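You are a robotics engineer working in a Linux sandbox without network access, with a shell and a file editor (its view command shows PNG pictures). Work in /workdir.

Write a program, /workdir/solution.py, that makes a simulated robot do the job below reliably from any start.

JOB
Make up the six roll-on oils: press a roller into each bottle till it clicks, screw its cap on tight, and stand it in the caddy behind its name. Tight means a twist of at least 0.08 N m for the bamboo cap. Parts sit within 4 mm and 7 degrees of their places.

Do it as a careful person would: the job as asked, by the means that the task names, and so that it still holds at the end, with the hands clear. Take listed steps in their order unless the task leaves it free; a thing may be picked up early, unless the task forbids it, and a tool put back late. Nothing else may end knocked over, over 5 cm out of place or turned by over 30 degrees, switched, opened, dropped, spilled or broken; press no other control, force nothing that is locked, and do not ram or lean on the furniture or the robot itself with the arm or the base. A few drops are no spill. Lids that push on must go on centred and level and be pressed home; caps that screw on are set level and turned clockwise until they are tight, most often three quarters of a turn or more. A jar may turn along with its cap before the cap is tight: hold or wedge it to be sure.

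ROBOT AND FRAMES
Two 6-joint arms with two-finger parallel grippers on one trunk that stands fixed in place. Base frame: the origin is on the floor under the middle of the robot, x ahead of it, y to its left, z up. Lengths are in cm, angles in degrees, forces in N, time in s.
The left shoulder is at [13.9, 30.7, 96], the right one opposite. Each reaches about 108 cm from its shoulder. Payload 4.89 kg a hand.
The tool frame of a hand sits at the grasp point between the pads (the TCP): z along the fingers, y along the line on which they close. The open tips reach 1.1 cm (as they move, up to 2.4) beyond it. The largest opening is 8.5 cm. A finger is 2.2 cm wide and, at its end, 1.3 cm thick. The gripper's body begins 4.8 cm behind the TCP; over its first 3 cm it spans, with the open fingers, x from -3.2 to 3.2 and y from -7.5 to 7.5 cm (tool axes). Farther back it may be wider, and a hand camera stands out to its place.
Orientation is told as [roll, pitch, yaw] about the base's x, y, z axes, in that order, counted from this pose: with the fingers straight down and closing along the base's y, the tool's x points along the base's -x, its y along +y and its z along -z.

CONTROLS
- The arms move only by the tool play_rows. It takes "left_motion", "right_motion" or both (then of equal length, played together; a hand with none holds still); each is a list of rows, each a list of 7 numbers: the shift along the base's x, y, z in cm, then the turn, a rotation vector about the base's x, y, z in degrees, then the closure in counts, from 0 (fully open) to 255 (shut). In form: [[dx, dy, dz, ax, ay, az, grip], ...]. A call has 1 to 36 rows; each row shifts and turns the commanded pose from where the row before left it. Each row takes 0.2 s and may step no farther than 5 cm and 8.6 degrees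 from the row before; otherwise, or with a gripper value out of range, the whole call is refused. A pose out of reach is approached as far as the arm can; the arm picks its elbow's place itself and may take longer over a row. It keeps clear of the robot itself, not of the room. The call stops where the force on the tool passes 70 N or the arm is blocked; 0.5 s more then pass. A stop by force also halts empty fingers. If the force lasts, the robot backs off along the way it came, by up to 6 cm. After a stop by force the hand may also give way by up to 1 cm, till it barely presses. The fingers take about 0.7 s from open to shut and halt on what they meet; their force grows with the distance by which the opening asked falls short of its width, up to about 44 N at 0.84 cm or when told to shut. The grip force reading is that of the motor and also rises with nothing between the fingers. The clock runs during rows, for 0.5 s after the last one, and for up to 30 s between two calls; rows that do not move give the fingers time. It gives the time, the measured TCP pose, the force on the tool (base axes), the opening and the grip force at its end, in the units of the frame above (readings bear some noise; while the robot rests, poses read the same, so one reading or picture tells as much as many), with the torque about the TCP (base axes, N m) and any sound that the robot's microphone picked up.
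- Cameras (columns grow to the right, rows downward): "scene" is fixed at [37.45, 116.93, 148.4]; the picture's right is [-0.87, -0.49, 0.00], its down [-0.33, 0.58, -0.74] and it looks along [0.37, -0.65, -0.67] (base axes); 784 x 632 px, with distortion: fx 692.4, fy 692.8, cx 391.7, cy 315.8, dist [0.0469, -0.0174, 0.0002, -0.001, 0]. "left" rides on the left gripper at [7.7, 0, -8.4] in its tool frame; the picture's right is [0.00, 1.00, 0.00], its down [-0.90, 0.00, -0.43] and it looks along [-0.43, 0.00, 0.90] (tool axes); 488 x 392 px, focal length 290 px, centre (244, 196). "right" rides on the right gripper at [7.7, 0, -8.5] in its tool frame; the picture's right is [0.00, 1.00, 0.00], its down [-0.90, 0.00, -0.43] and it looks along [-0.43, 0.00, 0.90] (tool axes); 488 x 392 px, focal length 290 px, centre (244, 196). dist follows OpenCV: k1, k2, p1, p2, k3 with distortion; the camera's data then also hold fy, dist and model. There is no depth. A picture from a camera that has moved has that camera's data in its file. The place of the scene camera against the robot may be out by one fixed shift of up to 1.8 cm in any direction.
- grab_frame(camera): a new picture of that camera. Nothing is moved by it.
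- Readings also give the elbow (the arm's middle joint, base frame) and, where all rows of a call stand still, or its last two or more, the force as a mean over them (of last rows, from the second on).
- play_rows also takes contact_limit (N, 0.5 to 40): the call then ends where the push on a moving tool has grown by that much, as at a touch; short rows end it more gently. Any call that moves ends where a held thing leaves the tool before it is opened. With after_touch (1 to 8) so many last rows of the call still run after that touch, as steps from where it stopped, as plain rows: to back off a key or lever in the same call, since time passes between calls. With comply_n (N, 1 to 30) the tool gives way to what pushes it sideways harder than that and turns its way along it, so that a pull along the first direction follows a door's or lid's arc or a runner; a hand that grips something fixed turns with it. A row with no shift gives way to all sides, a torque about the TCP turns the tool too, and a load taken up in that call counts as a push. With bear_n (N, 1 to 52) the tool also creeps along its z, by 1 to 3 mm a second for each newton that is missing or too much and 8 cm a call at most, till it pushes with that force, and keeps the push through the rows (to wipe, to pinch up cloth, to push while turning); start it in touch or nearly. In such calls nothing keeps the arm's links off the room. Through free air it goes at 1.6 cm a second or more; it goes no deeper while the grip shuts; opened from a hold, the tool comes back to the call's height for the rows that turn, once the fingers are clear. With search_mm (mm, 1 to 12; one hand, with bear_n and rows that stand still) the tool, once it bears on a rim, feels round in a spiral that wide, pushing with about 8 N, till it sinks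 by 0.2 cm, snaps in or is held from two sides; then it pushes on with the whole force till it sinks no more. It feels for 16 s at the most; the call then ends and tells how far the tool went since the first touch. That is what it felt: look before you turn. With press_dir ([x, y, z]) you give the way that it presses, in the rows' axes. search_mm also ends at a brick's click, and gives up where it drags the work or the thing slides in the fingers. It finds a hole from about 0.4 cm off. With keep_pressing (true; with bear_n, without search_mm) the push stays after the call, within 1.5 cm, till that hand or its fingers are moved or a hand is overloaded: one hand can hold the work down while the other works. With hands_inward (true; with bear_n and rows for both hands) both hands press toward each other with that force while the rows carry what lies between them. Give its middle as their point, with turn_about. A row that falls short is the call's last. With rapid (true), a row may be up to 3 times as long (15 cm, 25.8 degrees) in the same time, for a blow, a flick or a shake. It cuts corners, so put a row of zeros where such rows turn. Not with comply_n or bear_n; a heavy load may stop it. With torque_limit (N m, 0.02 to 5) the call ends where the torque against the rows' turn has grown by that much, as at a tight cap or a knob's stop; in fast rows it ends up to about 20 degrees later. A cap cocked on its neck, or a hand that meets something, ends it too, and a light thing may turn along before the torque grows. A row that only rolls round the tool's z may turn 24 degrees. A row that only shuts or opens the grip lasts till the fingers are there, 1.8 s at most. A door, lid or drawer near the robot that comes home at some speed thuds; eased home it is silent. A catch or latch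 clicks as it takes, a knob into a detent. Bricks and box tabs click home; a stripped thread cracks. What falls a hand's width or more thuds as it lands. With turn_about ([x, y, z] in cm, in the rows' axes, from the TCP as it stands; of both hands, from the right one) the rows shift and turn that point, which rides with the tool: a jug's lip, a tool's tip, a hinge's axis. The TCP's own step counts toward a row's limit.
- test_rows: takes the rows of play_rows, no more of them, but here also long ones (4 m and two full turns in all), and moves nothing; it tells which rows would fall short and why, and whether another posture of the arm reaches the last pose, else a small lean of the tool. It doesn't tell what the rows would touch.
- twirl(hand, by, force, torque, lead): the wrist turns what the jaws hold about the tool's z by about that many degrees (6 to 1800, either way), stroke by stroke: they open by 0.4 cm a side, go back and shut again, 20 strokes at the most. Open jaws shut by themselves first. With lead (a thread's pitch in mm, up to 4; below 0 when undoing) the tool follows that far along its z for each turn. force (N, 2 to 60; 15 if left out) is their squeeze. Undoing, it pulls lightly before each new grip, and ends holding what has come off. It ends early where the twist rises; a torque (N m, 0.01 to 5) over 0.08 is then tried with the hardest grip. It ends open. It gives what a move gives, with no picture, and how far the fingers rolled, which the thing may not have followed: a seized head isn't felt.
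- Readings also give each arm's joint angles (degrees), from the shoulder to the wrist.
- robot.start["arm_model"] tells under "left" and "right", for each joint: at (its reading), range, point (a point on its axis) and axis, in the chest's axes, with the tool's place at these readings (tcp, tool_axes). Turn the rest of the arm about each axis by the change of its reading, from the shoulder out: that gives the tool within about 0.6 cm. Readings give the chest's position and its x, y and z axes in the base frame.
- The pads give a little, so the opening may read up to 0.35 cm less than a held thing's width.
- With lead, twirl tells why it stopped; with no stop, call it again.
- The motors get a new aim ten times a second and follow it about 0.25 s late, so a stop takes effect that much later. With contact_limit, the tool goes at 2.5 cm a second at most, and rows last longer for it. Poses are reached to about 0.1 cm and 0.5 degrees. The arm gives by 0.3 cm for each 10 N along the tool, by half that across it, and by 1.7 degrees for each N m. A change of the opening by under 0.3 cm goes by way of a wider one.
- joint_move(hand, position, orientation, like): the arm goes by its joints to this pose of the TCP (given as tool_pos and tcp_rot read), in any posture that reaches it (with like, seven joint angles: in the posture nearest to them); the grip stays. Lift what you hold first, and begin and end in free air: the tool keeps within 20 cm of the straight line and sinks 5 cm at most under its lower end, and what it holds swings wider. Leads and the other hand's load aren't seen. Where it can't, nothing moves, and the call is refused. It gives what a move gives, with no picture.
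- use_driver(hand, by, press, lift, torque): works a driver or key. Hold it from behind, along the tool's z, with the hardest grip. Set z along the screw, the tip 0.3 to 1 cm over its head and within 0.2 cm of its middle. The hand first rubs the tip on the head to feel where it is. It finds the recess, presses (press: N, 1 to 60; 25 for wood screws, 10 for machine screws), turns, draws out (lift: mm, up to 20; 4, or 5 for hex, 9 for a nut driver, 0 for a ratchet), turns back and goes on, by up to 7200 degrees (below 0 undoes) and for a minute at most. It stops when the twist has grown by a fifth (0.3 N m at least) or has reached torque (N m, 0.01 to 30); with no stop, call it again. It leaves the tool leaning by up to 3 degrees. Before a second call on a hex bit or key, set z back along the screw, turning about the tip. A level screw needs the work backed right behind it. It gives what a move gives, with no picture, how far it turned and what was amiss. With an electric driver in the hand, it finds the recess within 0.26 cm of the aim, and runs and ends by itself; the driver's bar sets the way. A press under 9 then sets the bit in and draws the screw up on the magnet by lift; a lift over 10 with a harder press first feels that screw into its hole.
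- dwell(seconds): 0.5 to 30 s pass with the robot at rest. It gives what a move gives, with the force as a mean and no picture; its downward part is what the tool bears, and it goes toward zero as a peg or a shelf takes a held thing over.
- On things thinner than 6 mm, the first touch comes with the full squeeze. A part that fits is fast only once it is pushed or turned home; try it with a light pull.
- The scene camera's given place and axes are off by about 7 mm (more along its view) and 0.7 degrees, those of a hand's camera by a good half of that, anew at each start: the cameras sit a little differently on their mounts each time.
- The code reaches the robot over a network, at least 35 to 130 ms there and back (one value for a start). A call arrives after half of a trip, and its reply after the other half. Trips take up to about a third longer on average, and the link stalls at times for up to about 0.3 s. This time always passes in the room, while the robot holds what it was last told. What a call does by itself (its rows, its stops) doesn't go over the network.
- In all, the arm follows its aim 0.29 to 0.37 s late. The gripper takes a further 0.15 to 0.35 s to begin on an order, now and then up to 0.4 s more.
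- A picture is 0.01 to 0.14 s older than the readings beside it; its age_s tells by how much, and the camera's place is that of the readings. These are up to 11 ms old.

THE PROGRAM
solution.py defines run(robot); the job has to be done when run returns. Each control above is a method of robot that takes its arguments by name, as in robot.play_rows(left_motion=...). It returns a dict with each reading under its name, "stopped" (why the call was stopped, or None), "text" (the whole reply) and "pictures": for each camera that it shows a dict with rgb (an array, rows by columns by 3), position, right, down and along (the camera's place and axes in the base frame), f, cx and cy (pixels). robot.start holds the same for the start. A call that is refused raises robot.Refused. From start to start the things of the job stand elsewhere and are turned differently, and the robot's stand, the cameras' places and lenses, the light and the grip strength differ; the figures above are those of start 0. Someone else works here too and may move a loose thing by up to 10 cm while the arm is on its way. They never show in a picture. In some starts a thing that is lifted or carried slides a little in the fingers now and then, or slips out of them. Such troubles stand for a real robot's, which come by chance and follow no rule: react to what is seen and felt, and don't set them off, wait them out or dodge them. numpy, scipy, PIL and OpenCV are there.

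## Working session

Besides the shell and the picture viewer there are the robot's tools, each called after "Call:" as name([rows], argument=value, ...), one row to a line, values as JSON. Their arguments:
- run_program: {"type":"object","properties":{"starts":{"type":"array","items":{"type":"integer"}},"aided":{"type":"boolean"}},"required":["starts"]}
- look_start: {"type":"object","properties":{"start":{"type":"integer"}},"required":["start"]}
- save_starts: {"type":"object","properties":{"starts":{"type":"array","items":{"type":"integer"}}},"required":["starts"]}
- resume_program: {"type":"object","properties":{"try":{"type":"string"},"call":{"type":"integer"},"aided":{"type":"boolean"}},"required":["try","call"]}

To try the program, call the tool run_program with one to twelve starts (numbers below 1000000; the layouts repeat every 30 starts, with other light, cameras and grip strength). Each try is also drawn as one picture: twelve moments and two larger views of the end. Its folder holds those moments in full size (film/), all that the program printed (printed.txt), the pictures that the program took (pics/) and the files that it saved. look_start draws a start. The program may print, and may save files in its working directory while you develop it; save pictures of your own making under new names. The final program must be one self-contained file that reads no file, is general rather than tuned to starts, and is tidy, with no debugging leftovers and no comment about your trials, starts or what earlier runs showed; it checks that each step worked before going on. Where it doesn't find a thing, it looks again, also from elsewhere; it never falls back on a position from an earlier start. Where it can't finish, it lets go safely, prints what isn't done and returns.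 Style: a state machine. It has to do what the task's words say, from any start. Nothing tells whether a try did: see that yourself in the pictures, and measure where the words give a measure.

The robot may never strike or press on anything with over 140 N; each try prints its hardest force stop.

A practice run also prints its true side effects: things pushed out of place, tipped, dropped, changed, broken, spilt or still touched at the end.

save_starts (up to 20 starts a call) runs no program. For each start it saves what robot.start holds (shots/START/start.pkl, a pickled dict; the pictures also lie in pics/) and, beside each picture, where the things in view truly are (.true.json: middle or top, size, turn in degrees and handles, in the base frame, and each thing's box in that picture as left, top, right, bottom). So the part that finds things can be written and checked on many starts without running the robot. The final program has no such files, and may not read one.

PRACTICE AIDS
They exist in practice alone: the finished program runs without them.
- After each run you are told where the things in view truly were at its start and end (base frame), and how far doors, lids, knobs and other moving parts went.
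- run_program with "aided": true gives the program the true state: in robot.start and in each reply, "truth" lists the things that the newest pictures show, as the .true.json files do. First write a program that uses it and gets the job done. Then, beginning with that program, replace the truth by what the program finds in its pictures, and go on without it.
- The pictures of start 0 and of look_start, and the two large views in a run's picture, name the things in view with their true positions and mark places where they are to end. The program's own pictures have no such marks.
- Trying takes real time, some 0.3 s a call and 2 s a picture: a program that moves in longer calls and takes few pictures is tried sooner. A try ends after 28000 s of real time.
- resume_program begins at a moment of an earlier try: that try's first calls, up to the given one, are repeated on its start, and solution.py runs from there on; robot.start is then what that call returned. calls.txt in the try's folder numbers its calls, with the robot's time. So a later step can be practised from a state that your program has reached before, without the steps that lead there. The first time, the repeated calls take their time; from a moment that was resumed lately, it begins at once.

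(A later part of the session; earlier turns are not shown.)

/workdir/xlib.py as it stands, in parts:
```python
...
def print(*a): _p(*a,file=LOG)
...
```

Call:
run_program(starts=[7,8,9,10,11,12,13,14,15,16], aided=true)

```text
start 7: the program ran to its end; ended at 170 s after 134 calls; force stops 0; side effects: none; picture: runs/009_start7/film.png
truly, at the start (base frame, cm): walnut oil caddy middle [92.4, 52.8, 75.6], turned -103.0 degrees; red roll-on bottle middle [79.7, 50.4, 77.7], turned -94.0 degrees; orange roll-on bottle middle [65.7, 62.5, 77.7], turned -126.0 degrees; yellow roll-on bottle middle [78.3, 43.9, 77.7], turned -16.0 degrees; green roll-on bottle middle [68.0, 49.4, 77.7], turned -92.0 degrees; blue roll-on bottle middle [72.7, 66.3, 77.7], turned -162.0 degrees; purple roll-on bottle middle [78.0, 61.2, 77.7], turned -52.0 degrees; roller insert middle [65.1, 68.6, 75.1], turned -172.0 degrees; bamboo cap middle [69.4, 34.4, 75.6], turned 163.0 degrees; roller insert middle [64.9, 78.9, 75.1], turned 124.0 degrees; bamboo cap middle [76.9, 37.3, 75.6], turned -56.0 degrees; roller insert middle [87.2, 86.4, 75.1], turned -85.0 degrees; bamboo cap middle [68.4, 20.9, 75.6], turned 159.0 degrees; roller insert middle [68.2, 88.4, 75.1], turned 143.0 degrees; bamboo cap middle [74.6, 32.1, 75.6], turned -124.0 degrees; roller insert middle [72.8, 58.8, 75.1], turned -126.0 degrees
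truly, at the end (base frame, cm): walnut oil caddy middle [92.4, 52.8, 75.6], turned -103.0 degrees; red roll-on bottle middle [79.7, 50.4, 77.7], turned -94.0 degrees; orange roll-on bottle middle [65.7, 62.5, 77.7], turned -126.0 degrees; yellow roll-on bottle middle [78.3, 43.9, 77.7], turned -16.0 degrees; green roll-on bottle middle [68.6, 96.0, 77.7], turned -122.0 degrees; blue roll-on bottle middle [69.6, 115.3, 75.3], turned -84.0 degrees; purple roll-on bottle middle [78.0, 61.2, 77.7], turned -52.0 degrees; roller insert middle [65.1, 68.6, 75.1], turned -172.0 degrees; bamboo cap middle [69.4, 34.4, 75.6], turned 163.0 degrees; bamboo cap middle [72.1, 101.0, 75.3], turned 62.0 degrees; roller insert middle [87.2, 86.4, 75.1], turned -85.0 degrees; bamboo cap middle [70.5, 108.2, 75.3], turned 75.0 degrees; roller insert middle [69.8, 103.5, 74.9], turned 126.0 degrees; bamboo cap middle [74.6, 32.1, 75.6], turned -124.0 degrees; roller insert middle [72.8, 58.8, 75.1], turned -126.0 degrees; bamboo cap middle [66.2, 29.5, 75.6], turned -88.0 degrees

start 8: the program ran to its end; ended at 162 s after 134 calls; force stops 0; side effects: none; picture: runs/009_start8/film.png
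truly, at the start (base frame, cm): walnut oil caddy middle [91.6, 51.0, 75.6], turned -92.0 degrees; red roll-on bottle middle [77.6, 47.9, 77.7], turned 98.0 degrees; orange roll-on bottle middle [73.5, 61.1, 77.7], turned -126.0 degrees; yellow roll-on bottle middle [74.8, 41.5, 77.7], turned -55.0 degrees; green roll-on bottle middle [63.4, 47.6, 77.7], turned -65.0 degrees; blue roll-on bottle middle [72.9, 53.0, 77.7], turned -122.0 degrees; purple roll-on bottle middle [81.3, 53.6, 77.7], turned -105.0 degrees; roller insert middle [77.0, 70.3, 75.1], turned 99.0 degrees; bamboo cap middle [64.2, 37.6, 75.6], turned -138.0 degrees; roller insert middle [68.5, 62.7, 75.1], turned -138.0 degrees; bamboo cap middle [63.3, 27.3, 75.6], turned -98.0 degrees; roller insert middle [80.9, 70.7, 75.1], turned -119.0 degrees; bamboo cap middle [85.8, 30.1, 75.6], turned -111.0 degrees; roller insert middle [82.2, 62.3, 75.1], turned -3.0 degrees; bamboo cap middle [82.3, 39.0, 75.6], turned 180.0 degrees; roller insert middle [62.7, 84.2, 75.1], turned 83.0 degrees
truly, at the end (base frame, cm): walnut oil caddy middle [91.6, 51.0, 75.6], turned -92.0 degrees; red roll-on bottle middle [77.6, 47.9, 77.7], turned 98.0 degrees; orange roll-on bottle middle [73.5, 61.1, 77.7], turned -126.0 degrees; yellow roll-on bottle middle [72.3, 116.3, 75.3], turned -82.0 degrees; green roll-on bottle middle [72.2, 92.6, 75.3], turned 30.0 degrees; blue roll-on bottle middle [72.9, 53.0, 77.7], turned -122.0 degrees; purple roll-on bottle middle [81.3, 53.6, 77.7], turned -105.0 degrees; roller insert middle [77.0, 70.3, 75.1], turned 99.0 degrees; bamboo cap middle [76.0, 93.1, 75.3], turned -177.0 degrees; roller insert middle [77.8, 107.4, 75.1], turned -72.0 degrees; bamboo cap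 middle [67.5, 108.6, 75.6], turned -145.0 degrees; roller insert middle [80.9, 70.7, 75.1], turned -119.0 degrees; bamboo cap middle [85.8, 30.1, 75.6], turned -111.0 degrees; roller insert middle [82.2, 62.3, 75.1], turned -3.0 degrees; bamboo cap middle [82.3, 39.0, 75.6], turned 180.0 degrees; roller insert middle [67.5, 103.3, 75.1], turned 168.0 degrees

start 9: the program ran to its end; ended at 177 s after 134 calls; force stops 0; side effects: none; picture: runs/009_start9/film.png
truly, at the start (base frame, cm): walnut oil caddy middle [91.6, 54.9, 75.6], turned -90.0 degrees; red roll-on bottle middle [80.0, 49.3, 77.7], turned -75.0 degrees; orange roll-on bottle middle [67.3, 60.1, 77.7], turned -92.0 degrees; yellow roll-on bottle middle [81.8, 39.9, 77.7], turned -83.0 degrees; green roll-on bottle middle [63.2, 52.8, 77.7], turned -111.0 degrees; blue roll-on bottle middle [68.5, 54.0, 77.7], turned -92.0 degrees; purple roll-on bottle middle [78.5, 53.7, 77.7], turned -92.0 degrees; roller insert middle [84.5, 51.4, 75.1], turned -62.0 degrees; bamboo cap middle [72.4, 39.3, 75.6], turned -65.0 degrees; roller insert middle [83.3, 44.5, 75.1], turned -161.0 degrees; bamboo cap middle [71.1, 26.5, 75.6], turned -67.0 degrees; roller insert middle [80.8, 62.8, 75.1], turned 77.0 degrees; bamboo cap middle [71.9, 15.4, 75.6], turned -124.0 degrees; roller insert middle [77.3, 62.9, 75.1], turned 35.0 degrees; bamboo cap middle [84.3, 32.9, 75.6], turned -112.0 degrees; roller insert middle [71.6, 69.6, 75.1], turned -131.0 degrees
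truly, at the end (base frame, cm): walnut oil caddy middle [91.6, 54.9, 75.6], turned -90.0 degrees; red roll-on bottle middle [80.0, 49.3, 77.7], turned -75.0 degrees; orange roll-on bottle middle [71.6, 93.7, 75.3], turned 54.0 degrees; yellow roll-on bottle middle [81.8, 39.9, 77.7], turned -83.0 degrees; green roll-on bottle middle [71.4, 114.8, 75.3], turned -75.0 degrees; blue roll-on bottle middle [68.5, 54.0, 77.7], turned -92.0 degrees; purple roll-on bottle middle [78.5, 53.7, 77.7], turned -92.0 degrees; roller insert middle [84.5, 51.4, 75.1], turned -62.0 degrees; bamboo cap middle [72.4, 39.3, 75.6], turned -65.0 degrees; roller insert middle [83.3, 44.5, 75.1], turned -161.0 degrees; bamboo cap middle [67.7, 108.7, 75.6], turned 37.0 degrees; roller insert middle [69.6, 107.1, 74.8], turned 79.0 degrees; bamboo cap middle [77.7, 100.3, 75.3], turned -75.0 degrees; roller insert middle [77.3, 62.9, 75.1], turned 35.0 degrees; bamboo cap middle [84.3, 32.9, 75.6], turned -112.0 degrees; bamboo cap middle [83.8, 24.3, 75.6], turned -89.0 degrees

start 10: the program ran to its end; ended at 163 s after 130 calls; force stops 0; side effects: none; picture: runs/009_start10/film.png
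truly, at the start (base frame, cm): walnut oil caddy middle [94.1, 53.4, 75.6], turned -90.0 degrees; red roll-on bottle middle [84.1, 60.8, 77.7], turned -54.0 degrees; orange roll-on bottle middle [67.7, 65.3, 77.7], turned -129.0 degrees; yellow roll-on bottle middle [74.8, 48.9, 77.7], turned -58.0 degrees; green roll-on bottle middle [66.0, 46.4, 77.7], turned 121.0 degrees; blue roll-on bottle middle [68.7, 52.8, 77.7], turned 49.0 degrees; purple roll-on bottle middle [76.2, 59.3, 77.7], turned -90.0 degrees; roller insert middle [86.2, 47.6, 75.1], turned 154.0 degrees; bamboo cap middle [75.7, 42.8, 75.6], turned -102.0 degrees; roller insert middle [65.1, 59.4, 75.1], turned -172.0 degrees; bamboo cap middle [65.0, 23.9, 75.6], turned -104.0 degrees; roller insert middle [67.8, 72.0, 75.1], turned -158.0 degrees; bamboo cap middle [80.0, 11.5, 75.6], turned -100.0 degrees; roller insert middle [77.8, 68.7, 75.1], turned -165.0 degrees; bamboo cap middle [72.2, 37.7, 75.6], turned 101.0 degrees; roller insert middle [76.5, 92.7, 75.1], turned -45.0 degrees
truly, at the end (base frame, cm): walnut oil caddy middle [94.1, 53.4, 75.6], turned -90.0 degrees; red roll-on bottle middle [84.1, 60.8, 77.7], turned -54.0 degrees; orange roll-on bottle middle [67.7, 65.3, 77.7], turned -129.0 degrees; yellow roll-on bottle middle [74.8, 48.9, 77.7], turned -58.0 degrees; green roll-on bottle middle [71.9, 115.5, 75.3], turned 164.0 degrees; blue roll-on bottle middle [68.7, 52.8, 77.7], turned 49.0 degrees; purple roll-on bottle middle [68.0, 96.0, 77.7], turned -72.0 degrees; roller insert middle [86.2, 47.6, 75.1], turned 154.0 degrees; bamboo cap middle [75.7, 42.8, 75.6], turned -102.0 degrees; roller insert middle [65.1, 59.4, 75.1], turned -172.0 degrees; bamboo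 cap middle [73.1, 93.2, 75.3], turned -27.0 degrees; roller insert middle [67.8, 72.0, 75.1], turned -158.0 degrees; bamboo cap middle [68.2, 107.7, 75.6], turned -34.0 degrees; roller insert middle [70.7, 103.1, 74.8], turned 121.0 degrees; bamboo cap middle [72.2, 37.7, 75.6], turned 101.0 degrees; roller insert middle [84.6, 89.2, 75.1], turned -41.0 degrees

start 11: the program ran to its end; ended at 173 s after 134 calls; force stops 0; side effects: none; picture: runs/009_start11/film.png
truly, at the start (base frame, cm): walnut oil caddy middle [94.4, 50.4, 75.6], turned -88.0 degrees; red roll-on bottle middle [81.1, 55.8, 77.7], turned -62.0 degrees; orange roll-on bottle middle [70.0, 62.8, 77.7], turned -150.0 degrees; yellow roll-on bottle middle [76.1, 44.6, 77.7], turned 170.0 degrees; green roll-on bottle middle [68.9, 41.0, 77.7], turned -51.0 degrees; blue roll-on bottle middle [74.7, 49.9, 77.7], turned -118.0 degrees; purple roll-on bottle middle [76.5, 63.2, 77.7], turned -77.0 degrees; roller insert middle [80.6, 68.5, 75.1], turned 41.0 degrees; bamboo cap middle [83.9, 35.5, 75.6], turned -91.0 degrees; roller insert middle [66.8, 52.8, 75.1], turned -42.0 degrees; bamboo cap middle [72.5, 30.5, 75.6], turned -66.0 degrees; roller insert middle [64.6, 96.0, 75.1], turned -107.0 degrees; bamboo cap middle [85.9, 10.1, 75.6], turned 10.0 degrees; roller insert middle [70.2, 67.8, 75.1], turned -14.0 degrees; bamboo cap middle [91.2, 27.4, 75.6], turned -68.0 degrees; roller insert middle [81.1, 92.5, 75.1], turned -108.0 degrees
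truly, at the end (base frame, cm): walnut oil caddy middle [94.4, 50.4, 75.6], turned -88.0 degrees; red roll-on bottle middle [81.1, 55.8, 77.7], turned -62.0 degrees; orange roll-on bottle middle [70.0, 62.8, 77.7], turned -150.0 degrees; yellow roll-on bottle middle [76.1, 44.6, 77.7], turned 170.0 degrees; green roll-on bottle middle [64.6, 100.8, 75.3], turned 35.0 degrees; blue roll-on bottle middle [74.7, 49.9, 77.7], turned -118.0 degrees; purple roll-on bottle middle [70.5, 115.7, 75.3], turned -90.0 degrees; roller insert middle [80.6, 68.5, 75.1], turned 41.0 degrees; bamboo cap middle [83.9, 35.5, 75.6], turned -91.0 degrees; roller insert middle [71.6, 99.8, 74.8], turned -43.0 degrees; bamboo cap middle [76.7, 101.1, 75.3], turned 162.0 degrees; bamboo cap middle [68.5, 107.7, 75.6], turned -37.0 degrees; roller insert middle [70.2, 67.8, 75.1], turned -14.0 degrees; bamboo cap middle [91.2, 27.4, 75.6], turned -68.0 degrees; roller insert middle [81.1, 92.5, 75.1], turned -108.0 degrees; bamboo cap middle [92.0, 21.6, 75.6], turned -83.0 degrees

start 12: the program ran to its end; ended at 174 s after 134 calls; force stops 0; side effects: none; picture: runs/009_start12/film.png
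truly, at the start (base frame, cm): walnut oil caddy middle [90.5, 48.4, 75.6], turned -93.0 degrees; red roll-on bottle middle [81.0, 51.1, 77.7], turned -53.0 degrees; orange roll-on bottle middle [64.6, 50.2, 77.7], turned -81.0 degrees; yellow roll-on bottle middle [79.9, 42.5, 77.7], turned -90.0 degrees; green roll-on bottle middle [69.4, 43.7, 77.7], turned -52.0 degrees; blue roll-on bottle middle [75.3, 55.9, 77.7], turned -75.0 degrees; purple roll-on bottle middle [81.3, 60.1, 77.7], turned 22.0 degrees; roller insert middle [90.8, 71.0, 75.1], turned 118.0 degrees; bamboo cap middle [64.3, 36.3, 75.6], turned -85.0 degrees; roller insert middle [64.7, 55.9, 75.1], turned 20.0 degrees; bamboo cap middle [85.0, 22.5, 75.6], turned -61.0 degrees; roller insert middle [91.8, 97.5, 75.1], turned -133.0 degrees; bamboo cap middle [69.5, 21.5, 75.6], turned 61.0 degrees; roller insert middle [70.8, 58.1, 75.1], turned -82.0 degrees; bamboo cap middle [81.3, 31.7, 75.6], turned -99.0 degrees; roller insert middle [68.1, 69.2, 75.1], turned 97.0 degrees
truly, at the end (base frame, cm): walnut oil caddy middle [90.5, 48.4, 75.6], turned -93.0 degrees; red roll-on bottle middle [81.0, 51.1, 77.7], turned -53.0 degrees; orange roll-on bottle middle [64.6, 50.2, 77.7], turned -81.0 degrees; yellow roll-on bottle middle [67.7, 95.9, 77.7], turned -131.0 degrees; green roll-on bottle middle [74.9, 113.3, 77.7], turned -13.0 degrees; blue roll-on bottle middle [75.3, 55.9, 77.7], turned -75.0 degrees; purple roll-on bottle middle [81.3, 60.1, 77.7], turned 22.0 degrees; roller insert middle [90.8, 71.0, 75.1], turned 118.0 degrees; bamboo cap middle [64.3, 36.3, 75.6], turned -85.0 degrees; roller insert middle [69.8, 105.8, 74.8], turned -91.0 degrees; bamboo cap middle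 [76.9, 102.1, 75.6], turned 86.0 degrees; roller insert middle [91.8, 97.5, 75.1], turned -133.0 degrees; bamboo cap middle [67.4, 105.8, 75.3], turned -7.0 degrees; roller insert middle [70.8, 58.1, 75.1], turned -82.0 degrees; bamboo cap middle [81.3, 31.7, 75.6], turned -99.0 degrees; roller insert middle [72.0, 99.6, 74.8], turned -137.0 degrees

start 13: the program ran to its end; ended at 170 s after 134 calls; force stops 0; side effects: ro roller2 on the floor; picture: runs/009_start13/film.png
truly, at the start (base frame, cm): walnut oil caddy middle [91.1, 56.7, 75.6], turned -89.0 degrees; red roll-on bottle middle [82.7, 53.7, 77.7], turned -64.0 degrees; orange roll-on bottle middle [75.6, 67.6, 77.7], turned -77.0 degrees; yellow roll-on bottle middle [75.4, 46.4, 77.7], turned -5.0 degrees; green roll-on bottle middle [71.1, 41.9, 77.7], turned -94.0 degrees; blue roll-on bottle middle [75.9, 55.5, 77.7], turned -62.0 degrees; purple roll-on bottle middle [81.2, 65.1, 77.7], turned -45.0 degrees; roller insert middle [68.8, 69.3, 75.1], turned 46.0 degrees; bamboo cap middle [65.2, 40.8, 75.6], turned -59.0 degrees; roller insert middle [84.4, 78.9, 75.1], turned -41.0 degrees; bamboo cap middle [68.9, 35.2, 75.6], turned -94.0 degrees; roller insert middle [66.8, 94.6, 75.1], turned -30.0 degrees; bamboo cap middle [83.1, 17.1, 75.6], turned -180.0 degrees; roller insert middle [83.9, 75.0, 75.1], turned -78.0 degrees; bamboo cap middle [85.9, 29.6, 75.6], turned -53.0 degrees; roller insert middle [64.6, 82.7, 75.1], turned -51.0 degrees
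truly, at the end (base frame, cm): walnut oil caddy middle [91.1, 56.7, 75.6], turned -89.0 degrees; red roll-on bottle middle [82.7, 53.7, 77.7], turned -64.0 degrees; orange roll-on bottle middle [75.6, 67.6, 77.7], turned -77.0 degrees; yellow roll-on bottle middle [72.0, 114.5, 75.3], turned -10.0 degrees; green roll-on bottle middle [71.1, 41.9, 77.7], turned -94.0 degrees; blue roll-on bottle middle [67.8, 96.1, 77.7], turned -18.0 degrees; purple roll-on bottle middle [81.2, 65.1, 77.7], turned -45.0 degrees; roller insert middle [68.8, 69.3, 75.1], turned 46.0 degrees; bamboo cap middle [65.2, 40.8, 75.6], turned -59.0 degrees; roller insert middle [84.4, 78.9, 75.1], turned -41.0 degrees; bamboo cap middle [76.1, 100.2, 75.3], turned -31.0 degrees; roller insert middle [46.5, 111.8, 0.8], turned 161.0 degrees; bamboo cap middle [82.0, 103.4, 75.3], turned 15.0 degrees; roller insert middle [83.9, 75.0, 75.1], turned -78.0 degrees; bamboo cap middle [85.9, 29.6, 75.6], turned -53.0 degrees; roller insert middle [69.8, 100.8, 74.8], turned -151.0 degrees

start 14: the program ran to its end; ended at 176 s after 134 calls; force stops 0; side effects: none; picture: runs/009_start14/film.png
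truly, at the start (base frame, cm): walnut oil caddy middle [89.6, 49.8, 75.6], turned -83.0 degrees; red roll-on bottle middle [75.4, 51.1, 77.7], turned -93.0 degrees; orange roll-on bottle middle [71.0, 63.2, 77.7], turned 135.0 degrees; yellow roll-on bottle middle [74.1, 41.0, 77.7], turned -4.0 degrees; green roll-on bottle middle [68.2, 45.6, 77.7], turned -105.0 degrees; blue roll-on bottle middle [80.3, 45.6, 77.7], turned -89.0 degrees; purple roll-on bottle middle [74.8, 58.3, 77.7], turned -171.0 degrees; roller insert middle [94.2, 71.3, 75.1], turned -67.0 degrees; bamboo cap middle [68.6, 37.4, 75.6], turned -90.0 degrees; roller insert middle [66.2, 59.6, 75.1], turned -19.0 degrees; bamboo cap middle [68.6, 27.3, 75.6], turned -89.0 degrees; roller insert middle [63.3, 78.6, 75.1], turned -7.0 degrees; bamboo cap middle [83.7, 10.8, 75.6], turned -79.0 degrees; roller insert middle [70.5, 57.7, 75.1], turned 29.0 degrees; bamboo cap middle [75.2, 31.9, 75.6], turned -90.0 degrees; roller insert middle [83.0, 82.7, 75.1], turned -88.0 degrees
truly, at the end (base frame, cm): walnut oil caddy middle [89.6, 49.8, 75.6], turned -83.0 degrees; red roll-on bottle middle [75.4, 51.1, 77.7], turned -93.0 degrees; orange roll-on bottle middle [71.0, 63.2, 77.7], turned 135.0 degrees; yellow roll-on bottle middle [74.1, 41.0, 77.7], turned -4.0 degrees; green roll-on bottle middle [67.8, 95.9, 77.7], turned -36.0 degrees; blue roll-on bottle middle [71.2, 113.7, 75.3], turned -30.0 degrees; purple roll-on bottle middle [74.8, 58.3, 77.7], turned -171.0 degrees; roller insert middle [94.2, 71.3, 75.1], turned -67.0 degrees; bamboo cap middle [68.6, 37.4, 75.6], turned -90.0 degrees; roller insert middle [66.2, 59.6, 75.1], turned -19.0 degrees; bamboo cap middle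 [81.7, 96.7, 75.3], turned 144.0 degrees; bamboo cap middle [68.2, 107.6, 75.6], turned -7.0 degrees; roller insert middle [70.5, 57.7, 75.1], turned 29.0 degrees; bamboo cap middle [75.2, 31.9, 75.6], turned -90.0 degrees; bamboo cap middle [86.3, 22.4, 75.6], turned -63.0 degrees; roller insert middle [65.1, 63.8, 75.1], turned 151.0 degrees

start 15: the program ran to its end; ended at 178 s after 134 calls; force stops 0; side effects: none; picture: runs/009_start15/film.png
truly, at the start (base frame, cm): walnut oil caddy middle [93.1, 48.5, 75.6], turned -108.0 degrees; red roll-on bottle middle [80.7, 54.0, 77.7], turned -61.0 degrees; orange roll-on bottle middle [69.0, 62.3, 77.7], turned -121.0 degrees; yellow roll-on bottle middle [76.6, 38.3, 77.7], turned -30.0 degrees; green roll-on bottle middle [68.9, 37.6, 77.7], turned 31.0 degrees; blue roll-on bottle middle [65.4, 47.3, 77.7], turned -97.0 degrees; purple roll-on bottle middle [77.0, 61.3, 77.7], turned -93.0 degrees; roller insert middle [83.9, 72.7, 75.1], turned 173.0 degrees; bamboo cap middle [70.6, 32.1, 75.6], turned -116.0 degrees; roller insert middle [90.0, 83.2, 75.1], turned -177.0 degrees; bamboo cap middle [67.3, 20.2, 75.6], turned -163.0 degrees; roller insert middle [62.8, 71.6, 75.1], turned -123.0 degrees; bamboo cap middle [63.4, 29.5, 75.6], turned -61.0 degrees; roller insert middle [80.3, 66.6, 75.1], turned -94.0 degrees; bamboo cap middle [79.6, 32.3, 75.6], turned -61.0 degrees; roller insert middle [65.2, 67.5, 75.1], turned 116.0 degrees
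truly, at the end (base frame, cm): walnut oil caddy middle [93.1, 48.5, 75.6], turned -108.0 degrees; red roll-on bottle middle [71.5, 116.1, 75.3], turned 92.0 degrees; orange roll-on bottle middle [69.0, 62.3, 77.7], turned -121.0 degrees; yellow roll-on bottle middle [76.6, 38.3, 77.7], turned -30.0 degrees; green roll-on bottle middle [68.9, 37.6, 77.7], turned 31.0 degrees; blue roll-on bottle middle [69.9, 90.3, 76.0], turned 30.0 degrees; purple roll-on bottle middle [77.0, 61.3, 77.7], turned -93.0 degrees; roller insert middle [83.9, 72.7, 75.1], turned 173.0 degrees; bamboo cap middle [70.6, 32.1, 75.6], turned -116.0 degrees; roller insert middle [90.0, 83.2, 75.1], turned -177.0 degrees; bamboo cap middle [67.8, 108.5, 75.6], turned -80.0 degrees; roller insert middle [77.6, 105.0, 74.9], turned -12.0 degrees; bamboo cap middle [100.1, 85.5, 75.3], turned 167.0 degrees; roller insert middle [68.4, 112.3, 74.8], turned 176.0 degrees; bamboo cap middle [79.6, 32.3, 75.6], turned -61.0 degrees; roller insert middle [65.2, 67.5, 75.1], turned 116.0 degrees

start 16: the program ran to its end; ended at 179 s after 134 calls; force stops 0; side effects: none; picture: runs/009_start16/film.png
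truly, at the start (base frame, cm): walnut oil caddy middle [90.1, 48.6, 75.6], turned -88.0 degrees; red roll-on bottle middle [78.0, 55.9, 77.7], turned 140.0 degrees; orange roll-on bottle middle [78.6, 67.4, 77.7], turned -118.0 degrees; yellow roll-on bottle middle [80.5, 41.4, 77.7], turned 107.0 degrees; green roll-on bottle middle [74.8, 45.2, 77.7], turned 167.0 degrees; blue roll-on bottle middle [67.7, 45.6, 77.7], turned -114.0 degrees; purple roll-on bottle middle [77.8, 60.5, 77.7], turned -90.0 degrees; roller insert middle [82.0, 50.6, 75.1], turned 23.0 degrees; bamboo cap middle [73.2, 31.3, 75.6], turned -82.0 degrees; roller insert middle [98.0, 70.4, 75.1], turned 20.0 degrees; bamboo cap middle [84.0, 16.1, 75.6], turned -101.0 degrees; roller insert middle [71.2, 97.4, 75.1], turned 144.0 degrees; bamboo cap middle [81.9, 9.1, 75.6], turned -18.0 degrees; roller insert middle [84.1, 80.2, 75.1], turned 1.0 degrees; bamboo cap middle [89.3, 23.6, 75.6], turned -123.0 degrees; roller insert middle [82.4, 56.6, 75.1], turned -84.0 degrees
truly, at the end (base frame, cm): walnut oil caddy middle [90.1, 48.6, 75.6], turned -88.0 degrees; red roll-on bottle middle [78.0, 55.9, 77.7], turned 140.0 degrees; orange roll-on bottle middle [71.5, 113.8, 75.3], turned 165.0 degrees; yellow roll-on bottle middle [80.5, 41.4, 77.7], turned 107.0 degrees; green roll-on bottle middle [74.8, 45.2, 77.7], turned 167.0 degrees; blue roll-on bottle middle [72.4, 100.2, 75.3], turned -170.0 degrees; purple roll-on bottle middle [77.8, 60.5, 77.7], turned -90.0 degrees; roller insert middle [82.0, 50.6, 75.1], turned 23.0 degrees; bamboo cap middle [67.8, 109.0, 75.6], turned -103.0 degrees; roller insert middle [98.0, 70.4, 75.1], turned 20.0 degrees; bamboo cap middle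 [84.0, 16.1, 75.6], turned -101.0 degrees; roller insert middle [64.8, 108.7, 74.9], turned -157.0 degrees; bamboo cap middle [81.9, 9.1, 75.6], turned -18.0 degrees; roller insert middle [77.4, 106.2, 74.8], turned -28.0 degrees; bamboo cap middle [68.2, 106.4, 75.3], turned -86.0 degrees; roller insert middle [82.4, 56.6, 75.1], turned -84.0 degrees
```

```bash
cd /workdir; cat > rel.py <<'E'
import glob,re,numpy as np
for d in sorted(glob.glob('runs/009*')):
    print(d)
    for l in open(d+'/log.txt'):
        if l.startswith('REL') and 'lost' not in l:
            v=np.array(re.search(r'\[(.*?)\] (\d+)',l).group(1).split(),float); t=int(re.search(r'\] (\d+)',l).group(1))
            if 'gripped' in l: v0,t0=v,t
            elif np.abs(v-v0).max()>.15 or abs(t-t0)>1: print('  CHG',l.split()[1:3],(v-v0).round(2),t0,t)
        elif l.startswith(('MOVED','FELL')): print('  ',l.strip()[:90])
        elif 'heard' in l: print('     ',re.search(r"heard[^']*",l).group(0))
E
python3 rel.py
```

```text
runs/009_start10
  CHG ['roller', 'lifted'] [-0.11  0.28 13.4 ] 0 0
   FELL roller 0 [ 8.1 -3.5] 75.1 0 -41.0 [1.5, 1.5, 2.2] [74.0, 76.2]
   FELL roller 1 [-6.3 -2.9] 74.8 90 121.0 [1.5, 1.5, 2.2] [73.8, 75.7]
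      heard: thud
   FELL cap 0 [ 0.2 -4.3] 75.6 0 -34.0 [2.6, 2.6, 3.1] [74.0, 77.1]
   FELL cap 1 [-2.9 -5.8] 75.3 90 -27.0 [2.6, 2.6, 3.1] [73.8, 76.8]
      heard: thud
   FELL bottle 0 [0. 0.] 77.7 0 -72.0 [2.6, 2.6, 7.4] [74.0, 81.4]
   FELL bottle 1 [-0.1 -0.5] 75.3 90 164.0 [2.6, 2.6, 7.4] [73.5, 77.1]
runs/009_start11
      heard: thud
   FELL roller 0 [-2.6  9.1] 74.8 90 -131.0 [1.5, 1.5, 2.2] [73.7, 75.8]
   FELL roller 1 [-5.4 -6.2] 74.8 90 -43.0 [1.5, 1.5, 2.2] [73.9, 75.7]
      heard: thud
   FELL cap 0 [ 0.5 -4.3] 75.6 0 -37.0 [2.6, 2.6, 3.1] [74.0, 77.1]
   FELL cap 1 [0.7 2.1] 75.3 90 162.0 [2.6, 2.6, 3.1] [73.9, 76.7]
   FELL bottle 0 [-3.4  4.8] 75.3 90 35.0 [2.6, 2.6, 7.4] [73.9, 76.7]
   FELL bottle 1 [-1.5 -0.3] 75.3 90 -90.0 [2.6, 2.6, 7.4] [73.8, 76.8]
runs/009_start12
   FELL roller 0 [ 4.  -4.4] 74.8 90 -137.0 [1.5, 1.5, 2.2] [73.7, 75.8]
   FELL roller 1 [-7.2  0.7] 74.8 90 -91.0 [1.5, 1.5, 2.2] [73.9, 75.6]
      heard: thud
   FELL cap 0 [-0.6 -6.2] 75.3 90 -7.0 [2.6, 2.6, 3.1] [73.8, 76.8]
  CHG ['cap', 'carried'] [-0.01  0.04  0.19] 0 1
   FELL cap 1 [0.9 3.1] 75.6 0 86.0 [2.6, 2.6, 3.1] [74.0, 77.1]
      heard: thud
   FELL bottle 0 [-0.3 -0.1] 77.7 0 -131.0 [2.6, 2.6, 7.4] [74.0, 81.4]
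   FELL bottle 1 [ 2.9 -2.7] 77.7 0 -13.0 [2.6, 2.6, 7.4] [74.0, 81.4]
runs/009_start13
      heard: thud
   FELL roller 0 [ 2.  -2.5] 74.8 90 -148.0 [1.5, 1.5, 2.2] [74.0, 75.6]
   FELL roller 1 [-4.2 -1.5] 74.8 90 -69.0 [1.5, 1.5, 2.2] [73.8, 75.8]
   FELL cap 0 [14.  -8.6] 75.3 90 15.0 [2.6, 2.6, 3.1] [73.9, 76.7]
      heard: thud, thud, thud
   FELL cap 1 [0.1 1.2] 75.3 90 -31.0 [2.6, 2.6, 3.1] [73.5, 77.1]
   FELL bottle 0 [-0.2  0.1] 77.7 0 -18.0 [2.6, 2.6, 7.4] [74.0, 81.4]
   FELL bottle 1 [ 0.  -1.5] 75.3 90 -10.0 [2.6, 2.6, 7.4] [73.6, 77.0]
runs/009_start14
   FELL roller 0 [-2.5  1.1] 74.8 90 75.0 [1.5, 1.5, 2.2] [73.9, 75.6]
   FELL roller 1 [-2.6 -5.6] 74.8 90 9.0 [1.5, 1.5, 2.2] [73.8, 75.7]
      heard: thud
   FELL cap 0 [ 0.2 -4.4] 75.6 0 -7.0 [2.6, 2.6, 3.1] [74.0, 77.1]
   FELL cap 1 [ 5.7 -2.3] 75.3 90 144.0 [2.6, 2.6, 3.1] [73.9, 76.7]
   FELL bottle 0 [-0.2 -0.1] 77.7 0 -36.0 [2.6, 2.6, 7.4] [74.0, 81.4]
   FELL bottle 1 [-0.8 -2.3] 75.3 90 -30.0 [2.6, 2.6, 7.4] [73.5, 77.1]
runs/009_start15
   FELL roller 0 [0.4 8.3] 74.8 90 176.0 [1.5, 1.5, 2.2] [73.7, 75.8]
   FELL roller 1 [ 0.6 -1. ] 74.9 135 -12.0 [1.5, 1.5, 2.2] [73.5, 76.4]
      heard: thud
   FELL cap 0 [-0.2 -3.5] 75.6 0 -80.0 [2.6, 2.6, 3.1] [74.0, 77.1]
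   FELL cap 1 [-4.3 -6.7] 75.3 90 -28.0 [2.6, 2.6, 3.1] [73.5, 77.1]
  CHG ['bottle', 'lifted'] [-0.16  0.01 -0.06] 0 0
   FELL bottle 0 [ 1.9 -5.7] 76.0 78 30.0 [2.6, 2.6, 7.4] [73.5, 78.5]
   FELL bottle 1 [-0.5  0.1] 75.3 90 92.0 [2.6, 2.6, 7.4] [73.9, 76.7]
runs/009_start16
   FELL roller 0 [-3.2  4.7] 74.9 135 -157.0 [1.5, 1.5, 2.2] [73.5, 76.4]
   FELL roller 1 [0.4 0.2] 74.8 90 -28.0 [1.5, 1.5, 2.2] [73.8, 75.7]
      heard: thud
   FELL cap 0 [-0.1 -3.5] 75.6 0 -103.0 [2.6, 2.6, 3.1] [74.0, 77.1]
   FELL cap 1 [-7.2 -2. ] 75.3 90 -81.0 [2.6, 2.6, 3.1] [73.6, 77.0]
   FELL bottle 0 [4.4 4.2] 75.3 90 -170.0 [2.6, 2.6, 7.4] [73.7, 76.9]
   FELL bottle 1 [-0.5 -2.2] 75.3 90 165.0 [2.6, 2.6, 7.4] [73.6, 77.0]
runs/009_start7
  CHG ['roller', 'lifted'] [-0.01  0.09 -0.2 ] 1 1
   FELL roller 0 [ 0.1 -1.3] 74.8 90 5.0 [1.5, 1.5, 2.2] [73.8, 75.7]
   FELL roller 1 [-7.2 -2.5] 74.9 135 126.0 [1.5, 1.5, 2.2] [73.5, 76.4]
      heard: thud
   FELL cap 0 [ 2.5 -3.8] 75.3 90 75.0 [2.6, 2.6, 3.1] [73.7, 76.9]
   FELL cap 1 [-3.9  2. ] 75.3 90 62.0 [2.6, 2.6, 3.1] [73.6, 77.1]
      heard: thud
   FELL bottle 0 [0.6 0. ] 77.7 0 -122.0 [2.6, 2.6, 7.4] [74.0, 81.4]
   FELL bottle 1 [-2.4 -0.7] 75.3 90 -84.0 [2.6, 2.6, 7.4] [73.5, 77.1]
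runs/009_start8
   FELL roller 0 [-0.5 -0.7] 75.1 0 168.0 [1.5, 1.5, 2.2] [74.0, 76.2]
   FELL roller 1 [0.8 1.4] 75.1 0 -72.0 [1.5, 1.5, 2.2] [74.0, 76.2]
      heard: thud
   FELL cap 0 [-0.5 -3.4] 75.6 0 -145.0 [2.6, 2.6, 3.1] [74.0, 77.1]
   FELL cap 1 [-0.7 -5.9] 75.3 90 3.0 [2.6, 2.6, 3.1] [74.0, 76.7]
   FELL bottle 0 [ 4.2 -3.4] 75.3 90 30.0 [2.6, 2.6, 7.4] [73.5, 77.1]
   FELL bottle 1 [0.3 0.3] 75.3 90 -82.0 [2.6, 2.6, 7.4] [73.5, 77.1]
runs/009_start9
      heard: thud
   FELL roller 0 [-1.1  1.1] 74.8 90 34.0 [1.5, 1.5, 2.2] [73.8, 75.8]
   FELL roller 1 [-7.4  1.1] 74.8 90 79.0 [1.5, 1.5, 2.2] [73.8, 75.7]
  CHG ['cap', 'carried'] [-0.07  0.   -0.29] 0 0
      heard: thud
   FELL cap 0 [-0.3 -3.3] 75.6 0 37.0 [2.6, 2.6, 3.1] [74.0, 77.1]
  CHG ['cap', 'carried'] [0.1  0.07 0.21] 0 0
   FELL cap 1 [1.7 1.3] 75.3 90 -75.0 [2.6, 2.6, 3.1] [73.6, 77.1]
   FELL bottle 0 [ 3.6 -2.3] 75.3 90 54.0 [2.6, 2.6, 7.4] [73.5, 77.1]
   FELL bottle 1 [-0.6 -1.2] 75.3 90 -75.0 [2.6, 2.6, 7.4] [73.6, 77.0]
```

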